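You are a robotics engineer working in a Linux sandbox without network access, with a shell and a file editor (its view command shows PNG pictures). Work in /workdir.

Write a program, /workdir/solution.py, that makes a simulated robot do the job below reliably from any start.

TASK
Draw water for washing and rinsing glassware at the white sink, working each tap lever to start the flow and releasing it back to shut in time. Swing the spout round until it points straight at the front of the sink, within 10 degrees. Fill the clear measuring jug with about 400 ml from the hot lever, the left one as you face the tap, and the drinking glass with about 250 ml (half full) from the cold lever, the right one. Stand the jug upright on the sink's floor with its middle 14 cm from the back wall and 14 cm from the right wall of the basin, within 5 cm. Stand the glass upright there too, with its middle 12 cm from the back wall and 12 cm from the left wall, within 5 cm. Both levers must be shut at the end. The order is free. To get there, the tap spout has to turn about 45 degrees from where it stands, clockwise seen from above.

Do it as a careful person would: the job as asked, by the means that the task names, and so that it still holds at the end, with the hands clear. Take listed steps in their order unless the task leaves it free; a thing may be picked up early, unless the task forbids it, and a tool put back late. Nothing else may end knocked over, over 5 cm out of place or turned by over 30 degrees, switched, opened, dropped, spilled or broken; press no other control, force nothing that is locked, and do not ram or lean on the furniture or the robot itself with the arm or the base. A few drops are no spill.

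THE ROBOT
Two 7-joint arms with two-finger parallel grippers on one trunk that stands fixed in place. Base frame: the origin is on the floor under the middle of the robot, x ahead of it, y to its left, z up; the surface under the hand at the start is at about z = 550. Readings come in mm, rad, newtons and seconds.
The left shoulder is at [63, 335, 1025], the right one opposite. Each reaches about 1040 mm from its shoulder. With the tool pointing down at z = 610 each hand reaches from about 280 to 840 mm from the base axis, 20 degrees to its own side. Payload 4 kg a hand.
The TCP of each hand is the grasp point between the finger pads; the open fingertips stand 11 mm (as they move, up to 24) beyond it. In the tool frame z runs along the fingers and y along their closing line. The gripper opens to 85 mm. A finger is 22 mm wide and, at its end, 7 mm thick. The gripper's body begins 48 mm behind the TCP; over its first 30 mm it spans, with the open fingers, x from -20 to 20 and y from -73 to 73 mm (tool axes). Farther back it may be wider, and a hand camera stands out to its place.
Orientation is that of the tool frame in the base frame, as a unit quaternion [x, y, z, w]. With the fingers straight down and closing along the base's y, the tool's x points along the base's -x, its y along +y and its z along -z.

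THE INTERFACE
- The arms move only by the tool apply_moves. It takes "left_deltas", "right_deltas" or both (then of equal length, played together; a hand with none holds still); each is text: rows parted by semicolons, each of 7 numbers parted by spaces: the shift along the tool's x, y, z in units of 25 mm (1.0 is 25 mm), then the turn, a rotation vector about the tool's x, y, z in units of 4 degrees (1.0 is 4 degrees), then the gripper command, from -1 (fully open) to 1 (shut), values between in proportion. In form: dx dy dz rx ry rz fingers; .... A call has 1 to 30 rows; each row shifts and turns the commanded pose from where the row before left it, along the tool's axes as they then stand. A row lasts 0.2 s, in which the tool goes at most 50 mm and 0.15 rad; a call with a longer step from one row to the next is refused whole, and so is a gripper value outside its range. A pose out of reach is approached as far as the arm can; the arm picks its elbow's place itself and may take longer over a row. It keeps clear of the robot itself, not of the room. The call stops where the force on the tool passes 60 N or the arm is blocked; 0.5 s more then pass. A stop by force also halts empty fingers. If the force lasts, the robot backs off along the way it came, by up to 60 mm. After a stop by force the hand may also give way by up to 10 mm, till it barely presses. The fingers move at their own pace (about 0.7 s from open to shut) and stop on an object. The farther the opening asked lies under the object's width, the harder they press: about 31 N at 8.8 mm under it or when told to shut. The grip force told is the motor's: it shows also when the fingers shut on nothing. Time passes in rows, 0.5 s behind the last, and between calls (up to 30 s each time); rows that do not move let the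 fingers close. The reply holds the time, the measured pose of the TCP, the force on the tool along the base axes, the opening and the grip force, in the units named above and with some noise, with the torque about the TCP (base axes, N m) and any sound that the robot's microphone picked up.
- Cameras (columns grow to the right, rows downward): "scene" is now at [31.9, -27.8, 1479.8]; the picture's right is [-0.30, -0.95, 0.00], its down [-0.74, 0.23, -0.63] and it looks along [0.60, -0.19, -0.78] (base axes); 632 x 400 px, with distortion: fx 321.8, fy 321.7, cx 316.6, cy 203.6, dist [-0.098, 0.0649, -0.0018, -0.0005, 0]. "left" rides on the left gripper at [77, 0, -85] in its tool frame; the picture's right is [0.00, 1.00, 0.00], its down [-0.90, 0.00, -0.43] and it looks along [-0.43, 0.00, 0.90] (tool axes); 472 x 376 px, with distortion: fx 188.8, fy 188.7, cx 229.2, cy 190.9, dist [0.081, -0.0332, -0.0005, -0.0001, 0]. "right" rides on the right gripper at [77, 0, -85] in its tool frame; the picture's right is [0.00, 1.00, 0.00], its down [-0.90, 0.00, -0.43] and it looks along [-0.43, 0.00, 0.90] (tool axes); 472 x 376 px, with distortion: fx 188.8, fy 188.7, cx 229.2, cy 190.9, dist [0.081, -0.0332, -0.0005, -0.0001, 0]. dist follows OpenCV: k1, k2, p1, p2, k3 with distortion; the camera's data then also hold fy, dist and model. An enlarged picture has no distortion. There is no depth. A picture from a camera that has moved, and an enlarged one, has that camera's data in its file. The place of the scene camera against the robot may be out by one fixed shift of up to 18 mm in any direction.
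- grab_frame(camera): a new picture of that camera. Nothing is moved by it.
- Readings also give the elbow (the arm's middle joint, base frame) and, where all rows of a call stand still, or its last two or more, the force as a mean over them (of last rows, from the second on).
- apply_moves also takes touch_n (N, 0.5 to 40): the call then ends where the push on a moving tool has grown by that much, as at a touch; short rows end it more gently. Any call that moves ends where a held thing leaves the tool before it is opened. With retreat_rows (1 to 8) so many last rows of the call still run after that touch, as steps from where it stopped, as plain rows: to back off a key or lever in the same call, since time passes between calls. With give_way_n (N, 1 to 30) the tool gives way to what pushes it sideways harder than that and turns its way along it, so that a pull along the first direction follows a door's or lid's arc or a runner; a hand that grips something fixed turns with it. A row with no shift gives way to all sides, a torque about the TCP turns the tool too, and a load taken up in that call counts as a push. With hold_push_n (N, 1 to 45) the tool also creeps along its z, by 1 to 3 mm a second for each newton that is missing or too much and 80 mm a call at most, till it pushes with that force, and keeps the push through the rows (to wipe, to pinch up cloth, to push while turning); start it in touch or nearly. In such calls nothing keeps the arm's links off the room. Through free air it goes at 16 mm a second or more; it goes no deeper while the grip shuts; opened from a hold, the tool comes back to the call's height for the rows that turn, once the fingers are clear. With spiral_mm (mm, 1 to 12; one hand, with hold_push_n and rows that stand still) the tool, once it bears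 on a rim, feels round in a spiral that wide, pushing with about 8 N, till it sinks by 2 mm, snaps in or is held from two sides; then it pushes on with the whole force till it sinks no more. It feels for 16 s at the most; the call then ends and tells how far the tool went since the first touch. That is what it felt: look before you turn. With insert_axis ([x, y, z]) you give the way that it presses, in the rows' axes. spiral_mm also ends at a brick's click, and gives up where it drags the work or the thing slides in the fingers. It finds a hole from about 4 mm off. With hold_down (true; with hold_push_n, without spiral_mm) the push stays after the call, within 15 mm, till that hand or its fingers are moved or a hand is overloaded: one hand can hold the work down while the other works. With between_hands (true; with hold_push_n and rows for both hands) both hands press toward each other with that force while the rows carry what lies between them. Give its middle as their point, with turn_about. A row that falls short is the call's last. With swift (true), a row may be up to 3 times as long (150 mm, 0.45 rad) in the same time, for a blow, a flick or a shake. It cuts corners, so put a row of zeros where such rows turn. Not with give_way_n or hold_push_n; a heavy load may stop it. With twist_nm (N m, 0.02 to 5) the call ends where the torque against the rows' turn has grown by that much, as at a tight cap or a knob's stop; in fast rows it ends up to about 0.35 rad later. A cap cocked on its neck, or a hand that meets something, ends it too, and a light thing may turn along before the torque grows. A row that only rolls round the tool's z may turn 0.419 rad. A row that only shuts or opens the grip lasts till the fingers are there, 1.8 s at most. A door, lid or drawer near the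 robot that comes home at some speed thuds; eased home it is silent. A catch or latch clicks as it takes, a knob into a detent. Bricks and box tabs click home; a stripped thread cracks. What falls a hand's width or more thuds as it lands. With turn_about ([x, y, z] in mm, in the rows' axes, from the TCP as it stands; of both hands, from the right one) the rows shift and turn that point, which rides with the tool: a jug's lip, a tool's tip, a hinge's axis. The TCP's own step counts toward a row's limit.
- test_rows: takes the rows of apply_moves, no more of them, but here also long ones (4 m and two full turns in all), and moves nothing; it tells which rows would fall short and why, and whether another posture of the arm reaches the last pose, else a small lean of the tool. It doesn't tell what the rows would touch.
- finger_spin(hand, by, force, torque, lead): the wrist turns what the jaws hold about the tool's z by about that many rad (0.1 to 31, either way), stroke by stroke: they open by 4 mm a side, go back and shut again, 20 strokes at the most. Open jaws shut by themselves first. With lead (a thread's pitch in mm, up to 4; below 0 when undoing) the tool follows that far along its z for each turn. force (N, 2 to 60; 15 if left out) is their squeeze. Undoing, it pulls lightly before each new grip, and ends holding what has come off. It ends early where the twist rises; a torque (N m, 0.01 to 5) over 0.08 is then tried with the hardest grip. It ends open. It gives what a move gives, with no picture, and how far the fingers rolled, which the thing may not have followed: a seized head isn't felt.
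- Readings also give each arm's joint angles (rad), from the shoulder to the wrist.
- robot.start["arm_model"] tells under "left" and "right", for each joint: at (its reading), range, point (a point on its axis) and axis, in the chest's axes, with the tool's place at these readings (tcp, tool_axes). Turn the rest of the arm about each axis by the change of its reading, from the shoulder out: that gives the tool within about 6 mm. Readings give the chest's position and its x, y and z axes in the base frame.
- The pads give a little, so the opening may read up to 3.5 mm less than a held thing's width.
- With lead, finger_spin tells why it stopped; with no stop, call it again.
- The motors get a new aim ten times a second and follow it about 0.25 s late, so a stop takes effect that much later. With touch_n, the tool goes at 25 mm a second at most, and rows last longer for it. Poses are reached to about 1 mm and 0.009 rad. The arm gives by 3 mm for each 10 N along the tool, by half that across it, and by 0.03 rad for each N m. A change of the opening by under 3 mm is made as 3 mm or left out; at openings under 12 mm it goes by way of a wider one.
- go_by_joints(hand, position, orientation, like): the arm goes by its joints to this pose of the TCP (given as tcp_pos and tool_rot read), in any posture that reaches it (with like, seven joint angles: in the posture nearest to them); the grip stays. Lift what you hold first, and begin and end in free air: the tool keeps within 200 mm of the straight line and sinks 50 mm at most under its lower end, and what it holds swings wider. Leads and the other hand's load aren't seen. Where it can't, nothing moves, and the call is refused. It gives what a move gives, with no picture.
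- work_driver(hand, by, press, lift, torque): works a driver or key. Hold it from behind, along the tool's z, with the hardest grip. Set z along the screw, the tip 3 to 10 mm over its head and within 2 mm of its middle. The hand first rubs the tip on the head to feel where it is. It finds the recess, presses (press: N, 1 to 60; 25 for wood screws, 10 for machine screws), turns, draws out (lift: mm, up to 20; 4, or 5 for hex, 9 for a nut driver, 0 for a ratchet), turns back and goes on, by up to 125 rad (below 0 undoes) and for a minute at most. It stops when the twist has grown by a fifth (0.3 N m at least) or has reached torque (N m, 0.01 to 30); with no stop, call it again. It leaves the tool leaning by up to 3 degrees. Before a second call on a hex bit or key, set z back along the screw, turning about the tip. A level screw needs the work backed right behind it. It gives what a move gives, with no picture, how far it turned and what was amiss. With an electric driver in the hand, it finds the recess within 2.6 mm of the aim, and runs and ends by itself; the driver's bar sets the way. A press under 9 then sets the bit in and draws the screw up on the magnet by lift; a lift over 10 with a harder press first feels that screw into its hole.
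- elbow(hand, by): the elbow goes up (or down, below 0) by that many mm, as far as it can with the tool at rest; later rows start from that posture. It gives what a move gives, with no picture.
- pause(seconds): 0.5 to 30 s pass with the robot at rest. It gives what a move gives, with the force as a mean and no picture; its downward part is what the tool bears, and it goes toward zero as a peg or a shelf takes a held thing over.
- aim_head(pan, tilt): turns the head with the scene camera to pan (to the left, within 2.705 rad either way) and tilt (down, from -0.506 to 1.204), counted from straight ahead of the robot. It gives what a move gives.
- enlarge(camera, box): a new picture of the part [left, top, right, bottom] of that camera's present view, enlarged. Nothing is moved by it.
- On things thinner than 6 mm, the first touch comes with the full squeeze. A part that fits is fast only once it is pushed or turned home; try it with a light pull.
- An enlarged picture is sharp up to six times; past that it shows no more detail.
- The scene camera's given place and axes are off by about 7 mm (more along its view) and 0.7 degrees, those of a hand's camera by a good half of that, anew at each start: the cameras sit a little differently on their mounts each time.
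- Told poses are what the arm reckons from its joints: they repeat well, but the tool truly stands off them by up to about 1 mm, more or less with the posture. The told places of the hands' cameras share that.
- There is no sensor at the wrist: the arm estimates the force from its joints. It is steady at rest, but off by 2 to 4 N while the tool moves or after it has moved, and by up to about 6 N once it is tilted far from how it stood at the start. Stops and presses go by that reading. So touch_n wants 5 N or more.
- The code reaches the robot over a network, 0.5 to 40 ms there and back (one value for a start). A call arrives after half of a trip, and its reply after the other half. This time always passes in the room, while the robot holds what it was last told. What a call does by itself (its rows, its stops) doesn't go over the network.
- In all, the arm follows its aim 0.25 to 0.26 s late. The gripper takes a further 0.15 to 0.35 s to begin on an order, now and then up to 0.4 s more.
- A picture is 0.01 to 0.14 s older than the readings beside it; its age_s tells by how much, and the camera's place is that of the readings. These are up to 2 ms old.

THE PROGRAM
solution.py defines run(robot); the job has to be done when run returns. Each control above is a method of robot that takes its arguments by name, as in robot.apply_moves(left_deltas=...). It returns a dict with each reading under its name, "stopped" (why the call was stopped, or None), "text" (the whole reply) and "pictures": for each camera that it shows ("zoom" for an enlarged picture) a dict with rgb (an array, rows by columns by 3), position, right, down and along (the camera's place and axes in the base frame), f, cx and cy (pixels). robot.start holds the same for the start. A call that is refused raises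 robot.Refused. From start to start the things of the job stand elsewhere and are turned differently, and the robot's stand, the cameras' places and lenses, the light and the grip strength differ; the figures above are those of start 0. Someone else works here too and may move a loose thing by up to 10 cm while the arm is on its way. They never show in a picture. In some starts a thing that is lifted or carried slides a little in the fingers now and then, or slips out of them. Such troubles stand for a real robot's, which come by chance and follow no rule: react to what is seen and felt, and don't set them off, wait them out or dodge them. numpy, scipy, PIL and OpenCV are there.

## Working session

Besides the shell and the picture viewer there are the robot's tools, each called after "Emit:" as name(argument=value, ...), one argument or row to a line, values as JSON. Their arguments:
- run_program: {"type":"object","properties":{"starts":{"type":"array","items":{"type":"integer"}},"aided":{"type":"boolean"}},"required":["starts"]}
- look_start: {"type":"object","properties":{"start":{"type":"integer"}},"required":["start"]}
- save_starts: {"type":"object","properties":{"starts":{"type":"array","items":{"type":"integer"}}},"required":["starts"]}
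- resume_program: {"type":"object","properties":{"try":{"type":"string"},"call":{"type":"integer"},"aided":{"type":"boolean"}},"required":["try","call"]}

Start 0 reads:
t: 0.0
left_tcp_pos: [360.3, 106.3, 1203.0]
left_tool_rot: [0.0, 1.0, 0.0, 0.0]
left_wrist_force: [0.0, 0.0, 0.0]
left_moment: [0.0, 0.0, 0.0]
left_width: 85.2
left_finger_force: 0.1
left_joint angles: [0.569, 0.168, -0.087, 1.171, 0.014, 1.805, 2.491]
left_elbow: [121.3, 297.1, 1440.0]
right_tcp_pos: [343.9, -152.2, 1202.9]
right_tool_rot: [-0.001, 1.0, 0.0, 0.0]
right_wrist_force: [0.0, 0.0, 0.0]
right_moment: [0.0, 0.0, 0.0]
right_width: 85.2
right_finger_force: 0.2
right_joint angles: [0.508, 0.068, -0.052, 1.285, 0.003, 1.789, 2.583]
right_elbow: [87.9, -321.1, 1445.0]
chest position: [-0.1, 0.1, 1024.7]
chest axes: [[1.0, 0.0004, 0.0], [-0.0004, 1.0, 0.0], [0.0, 0.0, 1.0]]
head pan, tilt: [-0.305, 0.895]
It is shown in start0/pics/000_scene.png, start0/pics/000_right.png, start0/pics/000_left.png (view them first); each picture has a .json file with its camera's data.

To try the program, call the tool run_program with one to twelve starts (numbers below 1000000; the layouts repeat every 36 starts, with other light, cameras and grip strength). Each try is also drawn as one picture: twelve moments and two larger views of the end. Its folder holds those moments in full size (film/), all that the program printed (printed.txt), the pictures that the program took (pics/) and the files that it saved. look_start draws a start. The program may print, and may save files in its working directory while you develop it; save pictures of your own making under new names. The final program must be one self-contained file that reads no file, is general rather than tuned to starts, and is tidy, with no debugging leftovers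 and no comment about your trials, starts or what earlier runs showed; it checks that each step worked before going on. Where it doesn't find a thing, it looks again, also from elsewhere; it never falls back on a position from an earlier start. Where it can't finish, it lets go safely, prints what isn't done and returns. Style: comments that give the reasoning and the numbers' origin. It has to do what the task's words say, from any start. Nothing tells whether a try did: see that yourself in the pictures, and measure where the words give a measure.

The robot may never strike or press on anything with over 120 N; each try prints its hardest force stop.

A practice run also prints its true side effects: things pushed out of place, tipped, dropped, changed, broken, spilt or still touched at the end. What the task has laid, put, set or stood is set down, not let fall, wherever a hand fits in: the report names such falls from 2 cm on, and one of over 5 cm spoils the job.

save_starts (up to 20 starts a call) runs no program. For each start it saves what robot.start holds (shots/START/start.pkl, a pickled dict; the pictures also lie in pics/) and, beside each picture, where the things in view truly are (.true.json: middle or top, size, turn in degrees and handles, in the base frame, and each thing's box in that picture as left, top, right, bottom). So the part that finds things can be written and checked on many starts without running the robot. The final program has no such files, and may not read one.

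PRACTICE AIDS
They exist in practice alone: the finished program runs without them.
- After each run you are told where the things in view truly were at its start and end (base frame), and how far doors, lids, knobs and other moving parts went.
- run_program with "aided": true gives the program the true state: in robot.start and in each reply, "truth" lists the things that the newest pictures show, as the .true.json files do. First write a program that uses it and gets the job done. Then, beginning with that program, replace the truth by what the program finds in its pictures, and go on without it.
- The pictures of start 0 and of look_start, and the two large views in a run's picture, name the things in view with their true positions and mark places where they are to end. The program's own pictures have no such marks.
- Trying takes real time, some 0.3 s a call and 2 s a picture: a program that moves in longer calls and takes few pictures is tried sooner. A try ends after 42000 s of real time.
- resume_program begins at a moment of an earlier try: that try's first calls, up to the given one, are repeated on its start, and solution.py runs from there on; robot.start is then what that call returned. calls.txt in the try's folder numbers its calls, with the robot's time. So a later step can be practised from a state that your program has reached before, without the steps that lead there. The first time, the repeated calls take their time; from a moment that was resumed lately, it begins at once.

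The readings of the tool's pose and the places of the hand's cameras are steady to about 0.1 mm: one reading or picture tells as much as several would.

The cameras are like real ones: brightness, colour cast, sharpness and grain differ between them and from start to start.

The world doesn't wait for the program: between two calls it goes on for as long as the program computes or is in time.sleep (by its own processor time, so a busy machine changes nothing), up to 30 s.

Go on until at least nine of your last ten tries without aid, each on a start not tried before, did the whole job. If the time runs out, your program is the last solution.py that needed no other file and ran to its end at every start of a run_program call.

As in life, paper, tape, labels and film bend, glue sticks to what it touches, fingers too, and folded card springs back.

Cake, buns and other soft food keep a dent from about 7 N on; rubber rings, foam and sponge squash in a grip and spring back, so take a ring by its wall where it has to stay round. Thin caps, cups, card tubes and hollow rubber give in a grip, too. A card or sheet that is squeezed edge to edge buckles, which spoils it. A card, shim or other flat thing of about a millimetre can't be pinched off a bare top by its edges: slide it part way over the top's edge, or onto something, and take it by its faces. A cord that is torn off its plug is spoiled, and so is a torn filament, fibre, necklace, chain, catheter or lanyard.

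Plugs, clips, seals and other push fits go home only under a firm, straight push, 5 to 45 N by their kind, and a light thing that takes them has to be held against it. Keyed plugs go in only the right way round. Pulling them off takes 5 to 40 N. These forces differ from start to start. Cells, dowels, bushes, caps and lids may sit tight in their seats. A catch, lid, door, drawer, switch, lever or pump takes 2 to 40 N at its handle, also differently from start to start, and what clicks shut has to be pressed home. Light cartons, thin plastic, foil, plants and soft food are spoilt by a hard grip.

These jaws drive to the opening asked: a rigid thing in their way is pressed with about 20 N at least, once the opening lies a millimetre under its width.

```bash
cd /workdir; ls -laR . | head -50; cat start0/pics/*.json; nproc; free -g; python3 -V
```

```text
.:
total 16
drwxr-xr-x  4 agent agent 4096 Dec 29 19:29 .
drwxr-xr-x 22 root  root  4096 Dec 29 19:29 ..
drwxr-xr-x  2 agent agent 4096 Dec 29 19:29 pics
drwxr-xr-x  3 agent agent 4096 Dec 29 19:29 start0

./pics:
total 8
drwxr-xr-x 2 agent agent 4096 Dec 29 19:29 .
drwxr-xr-x 4 agent agent 4096 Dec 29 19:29 ..

./start0:
total 12
drwxr-xr-x 3 agent agent 4096 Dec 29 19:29 .
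drwxr-xr-x 4 agent agent 4096 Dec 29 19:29 ..
drwxr-xr-x 2 agent agent 4096 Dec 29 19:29 pics

./start0/pics:
total 816
drwxr-xr-x 2 agent agent   4096 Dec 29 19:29 .
drwxr-xr-x 3 agent agent   4096 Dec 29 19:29 ..
-rw-r--r-- 1 agent agent    265 Jan  1  1970 000_left.json
-rw-r--r-- 1 agent agent 255991 Jan  1  1970 000_left.png
-rw-r--r-- 1 agent agent    274 Jan  1  1970 000_right.json
-rw-r--r-- 1 agent agent 201178 Jan  1  1970 000_right.png
-rw-r--r-- 1 agent agent    274 Jan  1  1970 000_scene.json
-rw-r--r-- 1 agent agent 350099 Jan  1  1970 000_scene.png
{"position": [283.6, 106.9, 1288.3], "right": [-0.0009, 1.0, 0.0], "down": [0.9028, 0.0007, 0.43], "along": [0.43, 0.0004, -0.9028], "f": 188.8, "cx": 229.2, "cy": 190.9, "fy": 188.7, "dist": [0.081, -0.0332, -0.0005, -0.0001, 0], "model": "radial", "age_s": 0.038}{"position": [267.6, -152.5, 1288.0], "right": [-0.0025, 1.0, -0.0002], "down": [0.9029, 0.0023, 0.4299], "along": [0.4299, 0.0008, -0.9029], "f": 188.8, "cx": 229.2, "cy": 190.9, "fy": 188.7, "dist": [0.081, -0.0332, -0.0005, -0.0001, 0], "model": "radial", "age_s": 0.026}{"position": [31.9, -27.8, 1479.8], "right": [-0.3007, -0.9537, 0.0], "down": [-0.744, 0.2346, -0.6256], "along": [0.5967, -0.1881, -0.7801], "f": 321.8, "cx": 316.6, "cy": 203.6, "fy": 321.7, "dist": [-0.098, 0.0649, -0.0018, -0.0005, 0], "model": "radial", "age_s": 0.037}2
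               total        used        free      shared  buff/cache   available
Mem:               3           0           3           0           0           3
Swap:              0           0           0
Python 3.13.15
```

View /workdir/start0/pics/000_scene.png

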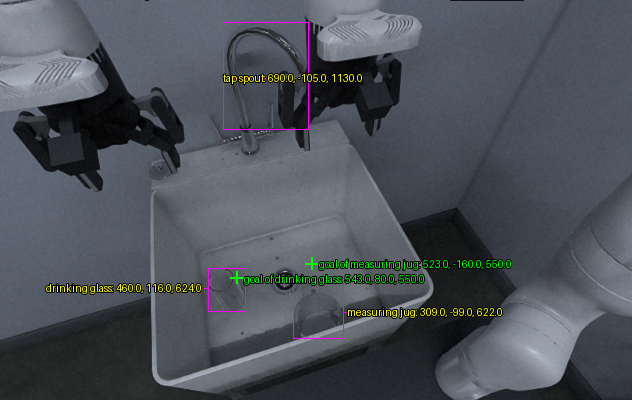

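View /workdir/start0/pics/000_right.png

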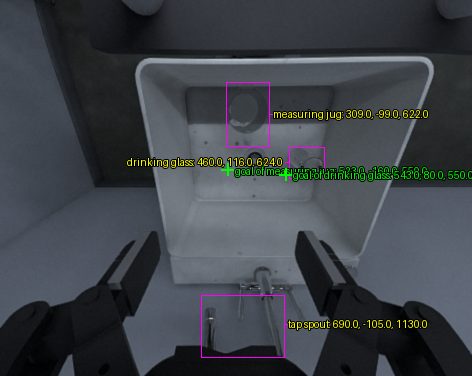

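View /workdir/start0/pics/000_left.png

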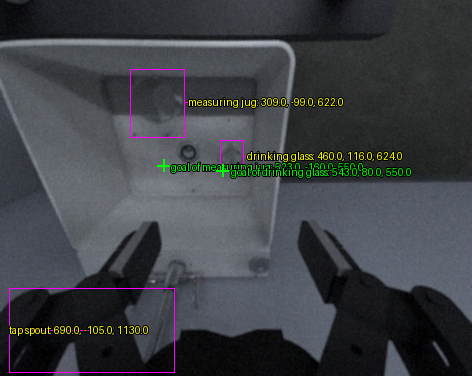

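Emit:
save_starts(
  starts=[0,1,2,3,4,5,6,7,8,9,10,11,12,13,14,15,16,17],
)

```text
shots/0: start.pkl, pics/000_scene.true.json, pics/000_right.true.json, pics/000_left.true.json
shots/1: start.pkl, pics/000_scene.true.json, pics/000_right.true.json, pics/000_left.true.json
shots/2: start.pkl, pics/000_scene.true.json, pics/000_right.true.json, pics/000_left.true.json
shots/3: start.pkl, pics/000_scene.true.json, pics/000_right.true.json, pics/000_left.true.json
shots/4: start.pkl, pics/000_scene.true.json, pics/000_right.true.json, pics/000_left.true.json
shots/5: start.pkl, pics/000_scene.true.json, pics/000_right.true.json, pics/000_left.true.json
shots/6: start.pkl, pics/000_scene.true.json, pics/000_right.true.json, pics/000_left.true.json
shots/7: start.pkl, pics/000_scene.true.json, pics/000_right.true.json, pics/000_left.true.json
shots/8: start.pkl, pics/000_scene.true.json, pics/000_right.true.json, pics/000_left.true.json
shots/9: start.pkl, pics/000_scene.true.json, pics/000_right.true.json, pics/000_left.true.json
shots/10: start.pkl, pics/000_scene.true.json, pics/000_right.true.json, pics/000_left.true.json
shots/11: start.pkl, pics/000_scene.true.json, pics/000_right.true.json, pics/000_left.true.json
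shots/12: start.pkl, pics/000_scene.true.json, pics/000_right.true.json, pics/000_left.true.json
shots/13: start.pkl, pics/000_scene.true.json, pics/000_right.true.json, pics/000_left.true.json
shots/14: start.pkl, pics/000_scene.true.json, pics/000_right.true.json, pics/000_left.true.json
shots/15: start.pkl, pics/000_scene.true.json, pics/000_right.true.json, pics/000_left.true.json
shots/16: start.pkl, pics/000_scene.true.json, pics/000_right.true.json, pics/000_left.true.json
shots/17: start.pkl, pics/000_scene.true.json, pics/000_right.true.json, pics/000_left.true.json
```

```bash
cd /workdir; ls -R shots/0; cat shots/0/pics/*.true.json; python3 -c "
import pickle
d=pickle.load(open('shots/0/start.pkl','rb'))
import pprint
for k,v in d.items():
    if k=='pictures':
        for c,p in v.items():
            print(c,{kk:(vv.shape if kk=='rgb' else vv) for kk,vv in p.items()})
    else: print(k,':',v)
"; pip list 2>/dev/null
```

```text
shots/0:
pics
start.pkl

shots/0/pics:
000_left.json
000_left.png
000_left.true.json
000_right.json
000_right.png
000_right.true.json
000_scene.json
000_scene.png
000_scene.true.json
{"time_s": 0.0, "things": [{"name": "tap spout", "centre": [690.0, -105.0, 1130.0], "handles": [[611.0, -184.0, 1093.0]], "moves": "turns", "axis": [0.0, 0.0, 1.0], "pivot": [745.0, -50.0, 950.0], "now": 45.0, "shut_open": [0.0, 60.0], "box": [9, 288, 174, 372]}, {"name": "measuring jug", "centre": [309.0, -99.0, 622.0], "size": [173.0, 120.0, 145.0], "yaw": 4.0, "tilt": 0, "foot_top_z": [550.0, 695.0], "handles": [[389.0, -93.0, 630.0]], "box": [130, 69, 184, 137]}, {"name": "utility sink inside", "top": [443.0, -50.0, 550.0], "size": [504.0, 434.0], "yaw": -90.0}, {"name": "drinking glass", "centre": [460.0, 116.0, 624.0], "size": [72.0, 70.0, 148.0],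 "yaw": 58.0, "tilt": 0, "foot_top_z": [550.0, 698.0], "box": [220, 140, 243, 170]}]}{"time_s": 0.0, "things": [{"name": "tap spout", "centre": [690.0, -105.0, 1130.0], "handles": [[611.0, -184.0, 1093.0]], "moves": "turns", "axis": [0.0, 0.0, 1.0], "pivot": [745.0, -50.0, 950.0], "now": 45.0, "shut_open": [0.0, 60.0], "box": [201, 295, 284, 357]}, {"name": "measuring jug", "centre": [309.0, -99.0, 622.0], "size": [173.0, 120.0, 145.0], "yaw": 4.0, "tilt": 0, "foot_top_z": [550.0, 695.0], "handles": [[389.0, -93.0, 630.0]], "box": [226, 82, 269, 146]}, {"name": "utility sink inside", "top": [443.0, -50.0, 550.0], "size": [504.0, 434.0], "yaw": -90.0}, {"name": "drinking glass", "centre": [460.0, 116.0, 624.0], "size": [72.0, 70.0, 148.0], "yaw": 58.0, "tilt": 0, "foot_top_z": [550.0, 698.0], "box": [289, 147, 324, 178]}]}{"time_s": 0.0, "things": [{"name": "tap spout", "centre": [690.0, -105.0, 1130.0], "handles": [[611.0, -184.0, 1093.0]], "moves": "turns", "axis": [0.0, 0.0, 1.0], "pivot": [745.0, -50.0, 950.0], "now": 45.0, "shut_open": [0.0, 60.0], "box": [223, 22, 308, 129]}, {"name": "measuring jug", "centre": [309.0, -99.0, 622.0], "size": [173.0, 120.0, 145.0], "yaw": 4.0, "tilt": 0, "foot_top_z": [550.0, 695.0], "handles": [[389.0, -93.0, 630.0]], "box": [293, 282, 343, 338]}, {"name": "utility sink inside", "top": [443.0, -50.0, 550.0], "size": [504.0, 434.0], "yaw": -90.0}, {"name": "drinking glass", "centre": [460.0, 116.0, 624.0], "size": [72.0, 70.0, 148.0], "yaw": 58.0, "tilt": 0, "foot_top_z": [550.0, 698.0], "box": [208, 268, 245, 311]}]}stopped : None
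text : t: 0.0
left_tcp_pos: [360.3, 106.3, 1203.0]
left_tool_rot: [0.0, 1.0, 0.0, 0.0]
left_wrist_force: [0.0, 0.0, 0.0]
left_moment: [0.0, 0.0, 0.0]
left_width: 85.2
left_finger_force: 0.1
left_joint angles: [0.569, 0.168, -0.087, 1.171, 0.014, 1.805, 2.491]
left_elbow: [121.3, 297.1, 1440.0]
right_tcp_pos: [343.9, -152.2, 1202.9]
right_tool_rot: [-0.001, 1.0, 0.0, 0.0]
right_wrist_force: [0.0, 0.0, 0.0]
right_moment: [0.0, 0.0, 0.0]
right_width: 85.2
right_finger_force: 0.2
right_joint angles: [0.508, 0.068, -0.052, 1.285, 0.003, 1.789, 2.583]
right_elbow: [87.9, -321.1, 1445.0]
chest position: [-0.1, 0.1, 1024.7]
chest axes: [[1.0, 0.0004, 0.0], [-0.0004, 1.0, 0.0], [0.0, 0.0, 1.0]]
head pan, tilt: [-0.305, 0.895]
t : 0.0
left_tcp_pos : [360.3, 106.3, 1203.0]
left_tool_rot : [0.0, 1.0, 0.0, 0.0]
left_wrist_force : [0.0, 0.0, 0.0]
left_moment : [0.0, 0.0, 0.0]
left_width : 85.2
left_finger_force : 0.1
left_joint angles : [0.569, 0.168, -0.087, 1.171, 0.014, 1.805, 2.491]
left_elbow : [121.3, 297.1, 1440.0]
right_tcp_pos : [343.9, -152.2, 1202.9]
right_tool_rot : [-0.001, 1.0, 0.0, 0.0]
right_wrist_force : [0.0, 0.0, 0.0]
right_moment : [0.0, 0.0, 0.0]
right_width : 85.2
right_finger_force : 0.2
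right_joint angles : [0.508, 0.068, -0.052, 1.285, 0.003, 1.789, 2.583]
right_elbow : [87.9, -321.1, 1445.0]
chest position : [-0.1, 0.1, 1024.7]
chest axes : [[1.0, 0.0004, 0.0], [-0.0004, 1.0, 0.0], [0.0, 0.0, 1.0]]
head pan, tilt : [-0.305, 0.895]
scene {'position': array([  31.9,  -27.8, 1479.8]), 'right': array([-0.3007, -0.9537,  0.    ]), 'down': array([-0.744 ,  0.2346, -0.6256]), 'along': array([ 0.5967, -0.1881, -0.7801]), 'f': 321.8, 'cx': 316.6, 'cy': 203.6, 'fy': 321.7, 'dist': array([-0.098 ,  0.0649, -0.0018, -0.0005,  0.    ]), 'model': 'radial', 'age_s': 0.037, 'rgb': (400, 632, 3)}
right {'position': array([ 267.6, -152.5, 1288. ]), 'right': array([-2.5e-03,  1.0e+00, -2.0e-04]), 'down': array([0.9029, 0.0023, 0.4299]), 'along': array([ 4.299e-01,  8.000e-04, -9.029e-01]), 'f': 188.8, 'cx': 229.2, 'cy': 190.9, 'fy': 188.7, 'dist': array([ 0.081 , -0.0332, -0.0005, -0.0001,  0.    ]), 'model': 'radial', 'age_s': 0.026, 'rgb': (376, 472, 3)}
left {'position': array([ 283.6,  106.9, 1288.3]), 'right': array([-9.e-04,  1.e+00,  0.e+00]), 'down': array([9.028e-01, 7.000e-04, 4.300e-01]), 'along': array([ 4.300e-01,  4.000e-04, -9.028e-01]), 'f': 188.8, 'cx': 229.2, 'cy': 190.9, 'fy': 188.7, 'dist': array([ 0.081 , -0.0332, -0.0005, -0.0001,  0.    ]), 'model': 'radial', 'age_s': 0.038, 'rgb': (376, 472, 3)}
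arm_model : {'left': {'at': [0.56985, 0.16738, -0.08657, 1.17042, 0.01449, 1.80467, 2.49058], 'range': [[-3.05433, 3.05433], [-2.19911, 2.19911], [-3.05433, 3.05433], [0.03491, 2.53073], [-3.05433, 3.05433], [-2.04204, 2.04204], [-3.05433, 3.05433]], 'point': [[60.0, 330.0, -128.4], [62.9, 334.5, 0.0], [95.8, 321.0, 207.4], [121.5, 297.0, 415.0], [278.8, 169.0, 463.3], [360.6, 106.3, 487.8], [360.4, 106.2, 320.4]], 'axis': [[0.0, 0.0, -1.0], [0.5394, 0.842, 0.0], [0.1403, -0.0899, 0.986], [0.6092, 0.7929, -0.0144], [0.7734, -0.5901, 0.2315], [0.6067, 0.795, -0.0004], [-0.0005, -0.0001, -1.0]], 'slides': [False, False, False, False, False, False, False], 'tcp': [360.4, 106.2, 178.3], 'tool_axes': [[-1.0, 0.0008, 0.0005], [0.0008, 1.0, -0.0001], [-0.0005, -0.0001, -1.0]]}, 'right': {'at': [0.50807, 0.06859, -0.05253, 1.28474, 0.00367, 1.78879, 2.58291], 'range': [[-3.05433, 3.05433], [-2.19911, 2.19911], [-3.05433, 3.05433], [0.03491, 2.53073], [-3.05433, 3.05433], [-2.04204, 2.04204], [-3.05433, 3.05433]], 'point': [[60.0, -330.0, -128.4], [62.6, -334.7, 0.0], [78.3, -333.3, 209.9], [87.5, -320.8, 419.8], [256.6, -207.4, 464.8], [344.2, -152.3, 487.7], [344.0, -152.2, 320.2]], 'axis': [[0.0, 0.0, 1.0], [-0.4865, 0.8737, 0.0], [-0.0599, -0.0333, -0.9977], [-0.5316, 0.847, 0.0036], [-0.8275, -0.5184, -0.2158], [-0.5309, 0.8474, 0.0], [0.0005, 0.0002, 1.0]], 'slides': [False, False, False, False, False, False, False], 'tcp': [343.9, -152.3, 178.2], 'tool_axes': [[-1.0, -0.0009, 0.0005], [-0.0009, 1.0, -0.0002], [-0.0005, -0.0002, -1.0]]}}
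```

Emit:
save_starts(
  starts=[18,19,20,21,22,23,24,25,26,27,28,29,30,31,32,33,34,35],
)

```text
shots/18: start.pkl, pics/000_scene.true.json, pics/000_right.true.json, pics/000_left.true.json
shots/19: start.pkl, pics/000_scene.true.json, pics/000_right.true.json, pics/000_left.true.json
shots/20: start.pkl, pics/000_scene.true.json, pics/000_right.true.json, pics/000_left.true.json
shots/21: start.pkl, pics/000_scene.true.json, pics/000_right.true.json, pics/000_left.true.json
shots/22: start.pkl, pics/000_scene.true.json, pics/000_right.true.json, pics/000_left.true.json
shots/23: start.pkl, pics/000_scene.true.json, pics/000_right.true.json, pics/000_left.true.json
shots/24: start.pkl, pics/000_scene.true.json, pics/000_right.true.json, pics/000_left.true.json
shots/25: start.pkl, pics/000_scene.true.json, pics/000_right.true.json, pics/000_left.true.json
shots/26: start.pkl, pics/000_scene.true.json, pics/000_right.true.json, pics/000_left.true.json
shots/27: start.pkl, pics/000_scene.true.json, pics/000_right.true.json, pics/000_left.true.json
shots/28: start.pkl, pics/000_scene.true.json, pics/000_right.true.json, pics/000_left.true.json
shots/29: start.pkl, pics/000_scene.true.json, pics/000_right.true.json, pics/000_left.true.json
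shots/30: start.pkl, pics/000_scene.true.json, pics/000_right.true.json, pics/000_left.true.json
shots/31: start.pkl, pics/000_scene.true.json, pics/000_right.true.json, pics/000_left.true.json
shots/32: start.pkl, pics/000_scene.true.json, pics/000_right.true.json, pics/000_left.true.json
shots/33: start.pkl, pics/000_scene.true.json, pics/000_right.true.json, pics/000_left.true.json
shots/34: start.pkl, pics/000_scene.true.json, pics/000_right.true.json, pics/000_left.true.json
shots/35: start.pkl, pics/000_scene.true.json, pics/000_right.true.json, pics/000_left.true.json
```

```bash
cd /workdir; cat > summ.py <<'E'
import json,pickle,glob,sys
for s in range(36):
    th={}
    for c in ['scene','left','right']:
        for t in json.load(open(f'shots/{s}/pics/000_{c}.true.json'))['things']:
            th.setdefault(t['name'],t)
    d=pickle.load(open(f'shots/{s}/start.pkl','rb'))
    print(s,'L',d['left_tcp_pos'],'R',d['right_tcp_pos'],d['head pan, tilt'],d['chest position'], d['left_tool_rot'],d['right_tool_rot'])
    for n,t in th.items():
        t=dict(t);t.pop('box',0);t.pop('name')
        print('   ',n,' '.join(f'{k}={v}' for k,v in t.items() if k not in('moves','axis','tilt')))
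E
python3 summ.py
```

```text
0 L [360.3, 106.3, 1203.0] R [343.9, -152.2, 1202.9] [-0.305, 0.895] [-0.1, 0.1, 1024.7] [0.0, 1.0, 0.0, 0.0] [-0.001, 1.0, 0.0, 0.0]
    tap spout centre=[690.0, -105.0, 1130.0] handles=[[611.0, -184.0, 1093.0]] pivot=[745.0, -50.0, 950.0] now=45.0 shut_open=[0.0, 60.0]
    measuring jug centre=[309.0, -99.0, 622.0] size=[173.0, 120.0, 145.0] yaw=4.0 foot_top_z=[550.0, 695.0] handles=[[389.0, -93.0, 630.0]]
    utility sink inside top=[443.0, -50.0, 550.0] size=[504.0, 434.0] yaw=-90.0
    drinking glass centre=[460.0, 116.0, 624.0] size=[72.0, 70.0, 148.0] yaw=58.0 foot_top_z=[550.0, 698.0]
1 L [361.9, 102.3, 1203.2] R [326.7, -186.1, 1203.7] [-0.065, 0.848] [0.1, -0.0, 1024.8] [0.0, 1.0, 0.0, 0.0] [0.0, 1.0, -0.001, 0.0]
    tap spout centre=[740.0, -105.0, 1130.0] handles=[[661.0, -184.0, 1093.0]] pivot=[795.0, -50.0, 950.0] now=45.0 shut_open=[0.0, 60.0]
    measuring jug centre=[352.0, -87.0, 622.0] size=[173.0, 120.0, 145.0] yaw=-42.0 foot_top_z=[550.0, 695.0] handles=[[411.0, -141.0, 630.0]]
    utility sink inside top=[493.0, -50.0, 550.0] size=[504.0, 434.0] yaw=-90.0
    drinking glass centre=[473.0, 118.0, 624.0] size=[72.0, 70.0, 148.0] yaw=145.0 foot_top_z=[550.0, 698.0]
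2 L [322.9, 192.7, 1203.5] R [365.5, -88.3, 1203.2] [-0.232, 0.805] [-0.0, 0.2, 1024.9] [0.0, 1.0, 0.0, 0.0] [-0.001, 1.0, -0.001, 0.001]
    tap spout centre=[740.0, -5.0, 1130.0] handles=[[661.0, -84.0, 1093.0]] pivot=[795.0, 50.0, 950.0] now=45.0 shut_open=[0.0, 60.0]
    measuring jug centre=[427.0, 9.0, 622.0] size=[173.0, 120.0, 145.0] yaw=4.0 foot_top_z=[550.0, 695.0] handles=[[507.0, 15.0, 630.0]]
    utility sink inside top=[493.0, 50.0, 550.0] size=[504.0, 434.0] yaw=-90.0
    drinking glass centre=[546.0, 130.0, 624.0] size=[72.0, 70.0, 148.0] yaw=4.0 foot_top_z=[550.0, 698.0]
3 L [361.7, 102.9, 1239.7] R [346.9, -144.6, 1203.4] [0.23, 0.901] [0.0, 0.1, 1025.0] [0.0, 1.0, 0.0, 0.0] [0.0, 1.0, 0.0, 0.001]
    tap spout centre=[690.0, -55.0, 1130.0] handles=[[611.0, -134.0, 1093.0]] pivot=[745.0, 0.0, 950.0] now=45.0 shut_open=[0.0, 60.0]
    measuring jug centre=[438.0, -120.0, 622.0] size=[173.0, 120.0, 145.0] yaw=21.0 foot_top_z=[550.0, 695.0] handles=[[513.0, -91.0, 630.0]]
    utility sink inside top=[443.0, 0.0, 550.0] size=[504.0, 434.0] yaw=-90.0
    drinking glass centre=[527.0, 117.0, 624.0] size=[72.0, 70.0, 148.0] yaw=-49.0 foot_top_z=[550.0, 698.0]
4 L [349.0, 140.9, 1203.2] R [330.8, -179.9, 1203.6] [0.026, 0.846] [0.0, 0.0, 1024.8] [0.0, 1.0, 0.0, 0.0] [0.001, 1.0, 0.0, 0.0]
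    tap spout centre=[690.0, -55.0, 1130.0] handles=[[611.0, -134.0, 1093.0]] pivot=[745.0, 0.0, 950.0] now=45.0 shut_open=[0.0, 60.0]
    measuring jug centre=[386.0, -166.0, 622.0] size=[173.0, 120.0, 145.0] yaw=82.0 foot_top_z=[550.0, 695.0] handles=[[397.0, -86.0, 630.0]]
    utility sink inside top=[443.0, 0.0, 550.0] size=[504.0, 434.0] yaw=-90.0
    drinking glass centre=[405.0, 169.0, 624.0] size=[72.0, 70.0, 148.0] yaw=150.0 foot_top_z=[550.0, 698.0]
5 L [356.9, 117.5, 1226.5] R [329.3, -181.3, 1203.3] [-0.157, 0.826] [0.1, -0.0, 1025.0] [0.001, 1.0, 0.001, 0.0] [-0.001, 1.0, 0.0, 0.0]
    tap spout centre=[740.0, -105.0, 1130.0] handles=[[661.0, -184.0, 1093.0]] pivot=[795.0, -50.0, 950.0] now=45.0 shut_open=[0.0, 60.0]
    measuring jug centre=[640.0, -19.0, 622.0] size=[173.0, 120.0, 145.0] yaw=-77.0 foot_top_z=[550.0, 695.0] handles=[[658.0, -98.0, 630.0]]
    utility sink inside top=[493.0, -50.0, 550.0] size=[504.0, 434.0] yaw=-90.0
    drinking glass centre=[418.0, 101.0, 624.0] size=[72.0, 70.0, 148.0] yaw=-36.0 foot_top_z=[550.0, 698.0]
6 L [323.5, 192.1, 1203.2] R [346.5, -144.8, 1203.3] [-0.098, 0.817] [-0.0, -0.0, 1024.6] [-0.001, 1.0, 0.001, -0.001] [-0.002, 1.0, 0.0, 0.001]
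    tap spout centre=[740.0, -5.0, 1130.0] handles=[[661.0, -84.0, 1093.0]] pivot=[795.0, 50.0, 950.0] now=45.0 shut_open=[0.0, 60.0]
    measuring jug centre=[478.0, -95.0, 622.0] size=[173.0, 120.0, 145.0] yaw=68.0 foot_top_z=[550.0, 695.0] handles=[[508.0, -21.0, 630.0]]
    utility sink inside top=[493.0, 50.0, 550.0] size=[504.0, 434.0] yaw=-90.0
    drinking glass centre=[439.0, 139.0, 624.0] size=[72.0, 70.0, 148.0] yaw=51.0 foot_top_z=[550.0, 698.0]
7 L [338.7, 164.7, 1238.7] R [345.9, -149.1, 1203.1] [-0.232, 0.906] [0.0, -0.0, 1024.6] [-0.001, 1.0, 0.0, 0.002] [0.0, 1.0, 0.0, 0.0]
    tap spout centre=[690.0, -55.0, 1130.0] handles=[[611.0, -134.0, 1093.0]] pivot=[745.0, 0.0, 950.0] now=45.0 shut_open=[0.0, 60.0]
    measuring jug centre=[554.0, -132.0, 622.0] size=[173.0, 120.0, 145.0] yaw=-77.0 foot_top_z=[550.0, 695.0] handles=[[572.0, -210.0, 630.0]]
    utility sink inside top=[443.0, 0.0, 550.0] size=[504.0, 434.0] yaw=-90.0
    drinking glass centre=[375.0, 85.0, 624.0] size=[72.0, 70.0, 148.0] yaw=119.0 foot_top_z=[550.0, 698.0]
8 L [339.0, 163.3, 1203.5] R [354.5, -125.2, 1239.3] [0.162, 0.887] [-0.1, 0.0, 1024.9] [0.0, 1.0, 0.001, 0.0] [0.001, 1.0, 0.0, 0.0]
    tap spout centre=[690.0, -55.0, 1130.0] handles=[[611.0, -134.0, 1093.0]] pivot=[745.0, 0.0, 950.0] now=45.0 shut_open=[0.0, 60.0]
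    measuring jug centre=[377.0, -33.0, 622.0] size=[173.0, 120.0, 145.0] yaw=69.0 foot_top_z=[550.0, 695.0] handles=[[405.0, 42.0, 630.0]]
    utility sink inside top=[443.0, 0.0, 550.0] size=[504.0, 434.0] yaw=-90.0
    drinking glass centre=[573.0, 134.0, 624.0] size=[72.0, 70.0, 148.0] yaw=-99.0 foot_top_z=[550.0, 698.0]
9 L [334.6, 172.1, 1237.4] R [351.9, -132.6, 1202.8] [0.182, 0.894] [0.1, 0.0, 1024.7] [0.0, 1.0, -0.001, 0.0] [-0.001, 1.0, -0.001, -0.001]
    tap spout centre=[690.0, -55.0, 1130.0] handles=[[611.0, -134.0, 1093.0]] pivot=[745.0, 0.0, 950.0] now=45.0 shut_open=[0.0, 60.0]
    measuring jug centre=[465.0, -111.0, 622.0] size=[173.0, 120.0, 145.0] yaw=-139.0 foot_top_z=[550.0, 695.0] handles=[[405.0, -164.0, 630.0]]
    utility sink inside top=[443.0, 0.0, 550.0] size=[504.0, 434.0] yaw=-90.0
    drinking glass centre=[568.0, 133.0, 624.0] size=[72.0, 70.0, 148.0] yaw=33.0 foot_top_z=[550.0, 698.0]
10 L [331.6, 177.9, 1203.3] R [331.7, -177.7, 1237.8] [-0.318, 0.887] [-0.1, 0.0, 1024.8] [0.0, 1.0, 0.0, 0.0] [-0.001, 1.0, 0.0, 0.002]
    tap spout centre=[690.0, -55.0, 1130.0] handles=[[611.0, -134.0, 1093.0]] pivot=[745.0, 0.0, 950.0] now=45.0 shut_open=[0.0, 60.0]
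    measuring jug centre=[344.0, -76.0, 622.0] size=[173.0, 120.0, 145.0] yaw=-136.0 foot_top_z=[550.0, 695.0] handles=[[287.0, -132.0, 630.0]]
    utility sink inside top=[443.0, 0.0, 550.0] size=[504.0, 434.0] yaw=-90.0
    drinking glass centre=[353.0, 151.0, 624.0] size=[72.0, 70.0, 148.0] yaw=-136.0 foot_top_z=[550.0, 698.0]
11 L [344.5, 150.3, 1203.3] R [350.6, -136.3, 1226.8] [0.243, 0.906] [-0.1, -0.1, 1025.0] [0.001, 1.0, 0.0, 0.0] [-0.002, 1.0, 0.001, 0.0]
    tap spout centre=[690.0, -55.0, 1130.0] handles=[[611.0, -134.0, 1093.0]] pivot=[745.0, 0.0, 950.0] now=45.0 shut_open=[0.0, 60.0]
    measuring jug centre=[507.0, -69.0, 622.0] size=[173.0, 120.0, 145.0] yaw=142.0 foot_top_z=[550.0, 695.0] handles=[[443.0, -19.0, 630.0]]
    utility sink inside top=[443.0, 0.0, 550.0] size=[504.0, 434.0] yaw=-90.0
    drinking glass centre=[493.0, 152.0, 624.0] size=[72.0, 70.0, 148.0] yaw=88.0 foot_top_z=[550.0, 698.0]
12 L [362.5, 100.1, 1203.2] R [338.9, -163.5, 1232.4] [0.077, 0.862] [-0.0, -0.0, 1024.8] [0.0, 1.0, 0.0, 0.0] [0.0, 1.0, 0.0, 0.0]
    tap spout centre=[690.0, -105.0, 1130.0] handles=[[611.0, -184.0, 1093.0]] pivot=[745.0, -50.0, 950.0] now=45.0 shut_open=[0.0, 60.0]
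    measuring jug centre=[425.0, -133.0, 622.0] size=[173.0, 120.0, 145.0] yaw=-87.0 foot_top_z=[550.0, 695.0] handles=[[429.0, -213.0, 630.0]]
    utility sink inside top=[443.0, -50.0, 550.0] size=[504.0, 434.0] yaw=-90.0
    drinking glass centre=[553.0, 33.0, 624.0] size=[72.0, 70.0, 148.0] yaw=20.0 foot_top_z=[550.0, 698.0]
13 L [341.2, 158.5, 1228.2] R [357.3, -119.0, 1203.4] [-0.44, 0.915] [0.2, -0.1, 1024.8] [0.0, 1.0, 0.0, 0.0] [0.001, 1.0, 0.0, 0.001]
    tap spout centre=[690.0, -55.0, 1130.0] handles=[[611.0, -134.0, 1093.0]] pivot=[745.0, 0.0, 950.0] now=45.0 shut_open=[0.0, 60.0]
    measuring jug centre=[457.0, -28.0, 622.0] size=[173.0, 120.0, 145.0] yaw=160.0 foot_top_z=[550.0, 695.0] handles=[[382.0, 0.0, 630.0]]
    utility sink inside top=[443.0, 0.0, 550.0] size=[504.0, 434.0] yaw=-90.0
    drinking glass centre=[571.0, 114.0, 624.0] size=[72.0, 70.0, 148.0] yaw=-104.0 foot_top_z=[550.0, 698.0]
14 L [349.9, 138.6, 1233.3] R [345.9, -147.3, 1203.3] [0.157, 0.869] [-0.2, -0.2, 1024.8] [0.0, 1.0, 0.0, -0.001] [0.0, 1.0, 0.0, 0.0]
    tap spout centre=[732.0, -103.0, 1130.0] handles=[[620.0, -103.0, 1093.0]] pivot=[810.0, -103.0, 950.0] now=45.0 shut_open=[0.0, 60.0]
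    measuring jug centre=[566.0, 185.0, 622.0] size=[173.0, 120.0, 145.0] yaw=-24.0 foot_top_z=[550.0, 695.0] handles=[[640.0, 152.0, 630.0]]
    utility sink inside top=[596.0, 111.0, 550.0] size=[504.0, 434.0] yaw=-135.0
    drinking glass centre=[760.0, 133.0, 624.0] size=[72.0, 70.0, 148.0] yaw=18.0 foot_top_z=[550.0, 698.0]
15 L [327.1, 185.6, 1203.4] R [341.6, -157.7, 1203.0] [-0.295, 0.812] [-0.0, 0.1, 1025.0] [0.0, 1.0, 0.001, -0.001] [0.0, 1.0, -0.001, 0.0]
    tap spout centre=[790.0, -55.0, 1130.0] handles=[[711.0, -134.0, 1093.0]] pivot=[845.0, 0.0, 950.0] now=45.0 shut_open=[0.0, 60.0]
    measuring jug centre=[436.0, 40.0, 622.0] size=[173.0, 120.0, 145.0] yaw=44.0 foot_top_z=[550.0, 695.0] handles=[[494.0, 96.0, 630.0]]
    utility sink inside top=[543.0, 0.0, 550.0] size=[504.0, 434.0] yaw=-90.0
    drinking glass centre=[651.0, 173.0, 624.0] size=[72.0, 70.0, 148.0] yaw=-93.0 foot_top_z=[550.0, 698.0]
16 L [353.0, 129.8, 1203.1] R [342.4, -155.9, 1203.3] [-0.112, 0.846] [-0.1, 0.2, 1025.0] [0.0, 1.0, 0.0, 0.0] [-0.001, 1.0, 0.0, 0.0]
    tap spout centre=[810.0, 25.0, 1130.0] handles=[[810.0, -87.0, 1093.0]] pivot=[810.0, 103.0, 950.0] now=45.0 shut_open=[0.0, 60.0]
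    measuring jug centre=[754.0, -84.0, 622.0] size=[173.0, 120.0, 145.0] yaw=-3.0 foot_top_z=[550.0, 695.0] handles=[[834.0, -89.0, 630.0]]
    utility sink inside top=[596.0, -111.0, 550.0] size=[504.0, 434.0] yaw=-45.0
    drinking glass centre=[583.0, -12.0, 624.0] size=[72.0, 70.0, 148.0] yaw=-62.0 foot_top_z=[550.0, 698.0]
17 L [323.4, 192.0, 1203.1] R [359.5, -110.8, 1203.2] [-0.218, 0.855] [-0.1, -0.2, 1025.0] [0.0, 1.0, 0.0, 0.0] [0.0, 1.0, 0.0, 0.0]
    tap spout centre=[740.0, -5.0, 1130.0] handles=[[661.0, -84.0, 1093.0]] pivot=[795.0, 50.0, 950.0] now=45.0 shut_open=[0.0, 60.0]
    measuring jug centre=[395.0, -52.0, 622.0] size=[173.0, 120.0, 145.0] yaw=-72.0 foot_top_z=[550.0, 695.0] handles=[[420.0, -129.0, 630.0]]
    utility sink inside top=[493.0, 50.0, 550.0] size=[504.0, 434.0] yaw=-90.0
    drinking glass centre=[502.0, 241.0, 624.0] size=[72.0, 70.0, 148.0] yaw=-8.0 foot_top_z=[550.0, 698.0]
18 L [357.1, 118.0, 1203.3] R [345.5, -148.2, 1235.9] [0.15, 0.848] [0.1, -0.0, 1024.8] [0.0, 1.0, 0.0, 0.0] [0.0, 1.0, 0.0, 0.0]
    tap spout centre=[690.0, -55.0, 1130.0] handles=[[611.0, -134.0, 1093.0]] pivot=[745.0, 0.0, 950.0] now=45.0 shut_open=[0.0, 60.0]
    measuring jug centre=[415.0, -56.0, 622.0] size=[173.0, 120.0, 145.0] yaw=84.0 foot_top_z=[550.0, 695.0] handles=[[423.0, 24.0, 630.0]]
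    utility sink inside top=[443.0, 0.0, 550.0] size=[504.0, 434.0] yaw=-90.0
    drinking glass centre=[410.0, 202.0, 624.0] size=[72.0, 70.0, 148.0] yaw=-118.0 foot_top_z=[550.0, 698.0]
19 L [334.2, 172.7, 1203.0] R [345.5, -150.2, 1203.7] [0.171, 0.86] [0.0, -0.0, 1024.8] [0.0, 1.0, 0.0, 0.0] [0.001, 1.0, 0.0, 0.001]
    tap spout centre=[740.0, -55.0, 1130.0] handles=[[661.0, -134.0, 1093.0]] pivot=[795.0, 0.0, 950.0] now=45.0 shut_open=[0.0, 60.0]
    measuring jug centre=[530.0, -62.0, 622.0] size=[173.0, 120.0, 145.0] yaw=-112.0 foot_top_z=[550.0, 695.0] handles=[[500.0, -136.0, 630.0]]
    utility sink inside top=[493.0, 0.0, 550.0] size=[504.0, 434.0] yaw=-90.0
    drinking glass centre=[664.0, 124.0, 624.0] size=[72.0, 70.0, 148.0] yaw=52.0 foot_top_z=[550.0, 698.0]
20 L [333.6, 174.1, 1203.0] R [346.3, -146.6, 1203.3] [-0.227, 0.876] [-0.0, -0.1, 1024.6] [-0.001, 1.0, 0.0, 0.0] [0.0, 1.0, 0.0, 0.0]
    tap spout centre=[690.0, -55.0, 1130.0] handles=[[611.0, -134.0, 1093.0]] pivot=[745.0, 0.0, 950.0] now=45.0 shut_open=[0.0, 60.0]
    measuring jug centre=[558.0, -42.0, 622.0] size=[173.0, 120.0, 145.0] yaw=20.0 foot_top_z=[550.0, 695.0] handles=[[633.0, -14.0, 630.0]]
    utility sink inside top=[443.0, 0.0, 550.0] size=[504.0, 434.0] yaw=-90.0
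    drinking glass centre=[580.0, 159.0, 624.0] size=[72.0, 70.0, 148.0] yaw=-74.0 foot_top_z=[550.0, 698.0]
21 L [346.4, 145.1, 1235.4] R [337.2, -167.1, 1203.5] [0.03, 0.796] [-0.1, 0.0, 1024.7] [0.0, 1.0, 0.0, -0.001] [0.001, 1.0, 0.001, 0.0]
    tap spout centre=[740.0, -55.0, 1130.0] handles=[[661.0, -134.0, 1093.0]] pivot=[795.0, 0.0, 950.0] now=45.0 shut_open=[0.0, 60.0]
    measuring jug centre=[637.0, -115.0, 622.0] size=[173.0, 120.0, 145.0] yaw=125.0 foot_top_z=[550.0, 695.0] handles=[[591.0, -49.0, 630.0]]
    utility sink inside top=[493.0, 0.0, 550.0] size=[504.0, 434.0] yaw=-90.0
    drinking glass centre=[668.0, 130.0, 624.0] size=[72.0, 70.0, 148.0] yaw=-162.0 foot_top_z=[550.0, 698.0]
22 L [360.0, 108.8, 1203.2] R [322.0, -194.0, 1203.1] [-0.243, 0.885] [-0.1, -0.0, 1024.9] [0.0, 1.0, 0.0, 0.0] [-0.001, 1.0, 0.001, 0.0]
    tap spout centre=[690.0, -105.0, 1130.0] handles=[[611.0, -184.0, 1093.0]] pivot=[745.0, -50.0, 950.0] now=45.0 shut_open=[0.0, 60.0]
    measuring jug centre=[447.0, -19.0, 622.0] size=[173.0, 120.0, 145.0] yaw=96.0 foot_top_z=[550.0, 695.0] handles=[[438.0, 61.0, 630.0]]
    utility sink inside top=[443.0, -50.0, 550.0] size=[504.0, 434.0] yaw=-90.0
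    drinking glass centre=[618.0, 133.0, 624.0] size=[72.0, 70.0, 148.0] yaw=-76.0 foot_top_z=[550.0, 698.0]
23 L [350.9, 137.7, 1203.0] R [341.7, -157.9, 1203.8] [-0.22, 0.911] [0.1, -0.1, 1024.8] [0.0, 1.0, 0.001, 0.0] [0.0, 1.0, 0.0, 0.001]
    tap spout centre=[690.0, -55.0, 1130.0] handles=[[611.0, -134.0, 1093.0]] pivot=[745.0, 0.0, 950.0] now=45.0 shut_open=[0.0, 60.0]
    measuring jug centre=[495.0, -139.0, 622.0] size=[173.0, 120.0, 145.0] yaw=13.0 foot_top_z=[550.0, 695.0] handles=[[574.0, -121.0, 630.0]]
    utility sink inside top=[443.0, 0.0, 550.0] size=[504.0, 434.0] yaw=-90.0
    drinking glass centre=[392.0, 187.0, 624.0] size=[72.0, 70.0, 148.0] yaw=-169.0 foot_top_z=[550.0, 698.0]
24 L [334.7, 171.4, 1203.2] R [361.9, -101.5, 1203.0] [-0.002, 0.836] [0.0, 0.0, 1024.9] [0.0, 1.0, 0.0, 0.0] [0.004, 1.0, 0.001, 0.0]
    tap spout centre=[810.0, 95.0, 1130.0] handles=[[810.0, -17.0, 1093.0]] pivot=[810.0, 173.0, 950.0] now=45.0 shut_open=[0.0, 60.0]
    measuring jug centre=[509.0, -150.0, 622.0] size=[173.0, 120.0, 145.0] yaw=-69.0 foot_top_z=[550.0, 695.0] handles=[[538.0, -225.0, 630.0]]
    utility sink inside top=[596.0, -40.0, 550.0] size=[504.0, 434.0] yaw=-45.0
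    drinking glass centre=[654.0, 151.0, 624.0] size=[72.0, 70.0, 148.0] yaw=6.0 foot_top_z=[550.0, 698.0]
25 L [358.0, 116.2, 1203.2] R [341.2, -158.7, 1203.3] [0.108, 0.826] [-0.1, 0.0, 1024.8] [0.0, 1.0, 0.0, 0.0] [0.0, 1.0, 0.0, 0.0]
    tap spout centre=[740.0, -55.0, 1130.0] handles=[[661.0, -134.0, 1093.0]] pivot=[795.0, 0.0, 950.0] now=45.0 shut_open=[0.0, 60.0]
    measuring jug centre=[618.0, -50.0, 622.0] size=[173.0, 120.0, 145.0] yaw=-20.0 foot_top_z=[550.0, 695.0] handles=[[693.0, -77.0, 630.0]]
    utility sink inside top=[493.0, 0.0, 550.0] size=[504.0, 434.0] yaw=-90.0
    drinking glass centre=[570.0, 174.0, 624.0] size=[72.0, 70.0, 148.0] yaw=-141.0 foot_top_z=[550.0, 698.0]
26 L [349.4, 139.4, 1232.0] R [319.8, -197.1, 1203.5] [0.103, 0.855] [0.1, 0.1, 1024.7] [-0.001, 1.0, 0.0, 0.0] [-0.001, 1.0, 0.0, 0.0]
    tap spout centre=[690.0, -105.0, 1130.0] handles=[[611.0, -184.0, 1093.0]] pivot=[745.0, -50.0, 950.0] now=45.0 shut_open=[0.0, 60.0]
    measuring jug centre=[427.0, -124.0, 622.0] size=[173.0, 120.0, 145.0] yaw=-80.0 foot_top_z=[550.0, 695.0] handles=[[441.0, -203.0, 630.0]]
    utility sink inside top=[443.0, -50.0, 550.0] size=[504.0, 434.0] yaw=-90.0
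    drinking glass centre=[597.0, 94.0, 624.0] size=[72.0, 70.0, 148.0] yaw=177.0 foot_top_z=[550.0, 698.0]
27 L [353.4, 128.7, 1225.5] R [347.5, -142.7, 1203.6] [0.22, 0.845] [0.1, -0.1, 1024.7] [0.0, 1.0, 0.0, 0.0] [0.0, 1.0, 0.0, 0.0]
    tap spout centre=[690.0, -55.0, 1130.0] handles=[[611.0, -134.0, 1093.0]] pivot=[745.0, 0.0, 950.0] now=45.0 shut_open=[0.0, 60.0]
    measuring jug centre=[541.0, -146.0, 622.0] size=[173.0, 120.0, 145.0] yaw=-26.0 foot_top_z=[550.0, 695.0] handles=[[613.0, -182.0, 630.0]]
    utility sink inside top=[443.0, 0.0, 550.0] size=[504.0, 434.0] yaw=-90.0
    drinking glass centre=[560.0, 79.0, 624.0] size=[72.0, 70.0, 148.0] yaw=-59.0 foot_top_z=[550.0, 698.0]
28 L [353.5, 127.5, 1238.4] R [353.7, -128.9, 1203.3] [0.243, 0.855] [0.0, -0.1, 1024.8] [0.003, 1.0, 0.0, 0.001] [0.0, 1.0, 0.0, 0.0]
    tap spout centre=[740.0, -105.0, 1130.0] handles=[[661.0, -184.0, 1093.0]] pivot=[795.0, -50.0, 950.0] now=45.0 shut_open=[0.0, 60.0]
    measuring jug centre=[370.0, -22.0, 622.0] size=[173.0, 120.0, 145.0] yaw=136.0 foot_top_z=[550.0, 695.0] handles=[[313.0, 34.0, 630.0]]
    utility sink inside top=[493.0, -50.0, 550.0] size=[504.0, 434.0] yaw=-90.0
    drinking glass centre=[526.0, 151.0, 624.0] size=[72.0, 70.0, 148.0] yaw=105.0 foot_top_z=[550.0, 698.0]
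29 L [349.9, 138.4, 1203.3] R [348.1, -144.0, 1203.2] [0.208, 0.881] [-0.1, -0.1, 1024.8] [0.0, 1.0, 0.0, 0.0] [0.001, 1.0, 0.0, 0.0]
    tap spout centre=[690.0, -5.0, 1130.0] handles=[[611.0, -84.0, 1093.0]] pivot=[745.0, 50.0, 950.0] now=45.0 shut_open=[0.0, 60.0]
    measuring jug centre=[456.0, -98.0, 622.0] size=[173.0, 120.0, 145.0] yaw=4.0 foot_top_z=[550.0, 695.0] handles=[[536.0, -93.0, 630.0]]
    utility sink inside top=[443.0, 50.0, 550.0] size=[504.0, 434.0] yaw=-90.0
    drinking glass centre=[426.0, 139.0, 624.0] size=[72.0, 70.0, 148.0] yaw=33.0 foot_top_z=[550.0, 698.0]
30 L [348.1, 142.3, 1203.2] R [325.6, -188.2, 1203.8] [0.197, 0.906] [-0.2, -0.0, 1024.7] [0.0, 1.0, 0.0, 0.0] [0.0, 1.0, 0.0, 0.001]
    tap spout centre=[740.0, -105.0, 1130.0] handles=[[661.0, -184.0, 1093.0]] pivot=[795.0, -50.0, 950.0] now=45.0 shut_open=[0.0, 60.0]
    measuring jug centre=[340.0, -33.0, 622.0] size=[173.0, 120.0, 145.0] yaw=-107.0 foot_top_z=[550.0, 695.0] handles=[[316.0, -110.0, 630.0]]
    utility sink inside top=[493.0, -50.0, 550.0] size=[504.0, 434.0] yaw=-90.0
    drinking glass centre=[547.0, 167.0, 624.0] size=[72.0, 70.0, 148.0] yaw=112.0 foot_top_z=[550.0, 698.0]
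31 L [355.5, 123.3, 1203.3] R [340.5, -159.7, 1223.5] [-0.349, 0.867] [-0.0, -0.1, 1024.8] [0.001, 1.0, 0.0, 0.001] [0.0, 1.0, 0.0, 0.0]
    tap spout centre=[690.0, -55.0, 1130.0] handles=[[611.0, -134.0, 1093.0]] pivot=[745.0, 0.0, 950.0] now=45.0 shut_open=[0.0, 60.0]
    measuring jug centre=[591.0, -108.0, 622.0] size=[173.0, 120.0, 145.0] yaw=-151.0 foot_top_z=[550.0, 695.0] handles=[[521.0, -147.0, 630.0]]
    utility sink inside top=[443.0, 0.0, 550.0] size=[504.0, 434.0] yaw=-90.0
    drinking glass centre=[534.0, 109.0, 624.0] size=[72.0, 70.0, 148.0] yaw=-107.0 foot_top_z=[550.0, 698.0]
32 L [347.3, 145.1, 1203.0] R [337.8, -165.8, 1203.3] [0.127, 0.853] [0.1, -0.1, 1024.9] [-0.001, 1.0, 0.0, 0.0] [0.0, 1.0, 0.0, 0.0]
    tap spout centre=[740.0, -55.0, 1130.0] handles=[[661.0, -134.0, 1093.0]] pivot=[795.0, 0.0, 950.0] now=45.0 shut_open=[0.0, 60.0]
    measuring jug centre=[540.0, -128.0, 622.0] size=[173.0, 120.0, 145.0] yaw=79.0 foot_top_z=[550.0, 695.0] handles=[[555.0, -49.0, 630.0]]
    utility sink inside top=[493.0, 0.0, 550.0] size=[504.0, 434.0] yaw=-90.0
    drinking glass centre=[363.0, 140.0, 624.0] size=[72.0, 70.0, 148.0] yaw=67.0 foot_top_z=[550.0, 698.0]
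33 L [366.1, 87.0, 1203.3] R [375.3, -265.7, 1203.1] [-0.546, 0.895] [-0.1, -0.2, 1024.7] [0.0, 1.0, 0.0, 0.0] [0.0, 1.0, 0.0, 0.0]
    tap spout centre=[690.0, -105.0, 1130.0] handles=[[611.0, -184.0, 1093.0]] pivot=[745.0, -50.0, 950.0] now=45.0 shut_open=[0.0, 60.0]
    measuring jug centre=[351.0, -166.0, 622.0] size=[173.0, 120.0, 145.0] yaw=31.0 foot_top_z=[550.0, 695.0] handles=[[420.0, -125.0, 630.0]]
    utility sink inside top=[443.0, -50.0, 550.0] size=[504.0, 434.0] yaw=-90.0
    drinking glass centre=[337.0, 45.0, 624.0] size=[72.0, 70.0, 148.0] yaw=157.0 foot_top_z=[550.0, 698.0]
34 L [338.3, 164.3, 1228.5] R [355.6, -122.0, 1203.4] [0.265, 0.869] [-0.2, 0.3, 1024.9] [0.0, 1.0, 0.0, 0.0] [0.0, 1.0, 0.0, 0.0]
    tap spout centre=[690.0, -5.0, 1130.0] handles=[[611.0, -84.0, 1093.0]] pivot=[745.0, 50.0, 950.0] now=45.0 shut_open=[0.0, 60.0]
    measuring jug centre=[529.0, 38.0, 622.0] size=[173.0, 120.0, 145.0] yaw=-95.0 foot_top_z=[550.0, 695.0] handles=[[521.0, -42.0, 630.0]]
    utility sink inside top=[443.0, 50.0, 550.0] size=[504.0, 434.0] yaw=-90.0
    drinking glass centre=[339.0, 160.0, 624.0] size=[72.0, 70.0, 148.0] yaw=144.0 foot_top_z=[550.0, 698.0]
35 L [356.9, 119.1, 1203.1] R [339.7, -161.5, 1203.9] [-0.045, 0.831] [-0.0, 0.1, 1024.8] [0.0, 1.0, 0.0, 0.0] [0.0, 1.0, 0.0, 0.001]
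    tap spout centre=[690.0, -105.0, 1130.0] handles=[[611.0, -184.0, 1093.0]] pivot=[745.0, -50.0, 950.0] now=45.0 shut_open=[0.0, 60.0]
    measuring jug centre=[414.0, -132.0, 622.0] size=[173.0, 120.0, 145.0] yaw=179.0 foot_top_z=[550.0, 695.0] handles=[[334.0, -130.0, 630.0]]
    utility sink inside top=[443.0, -50.0, 550.0] size=[504.0, 434.0] yaw=-90.0
    drinking glass centre=[380.0, 31.0, 624.0] size=[72.0, 70.0, 148.0] yaw=126.0 foot_top_z=[550.0, 698.0]
```

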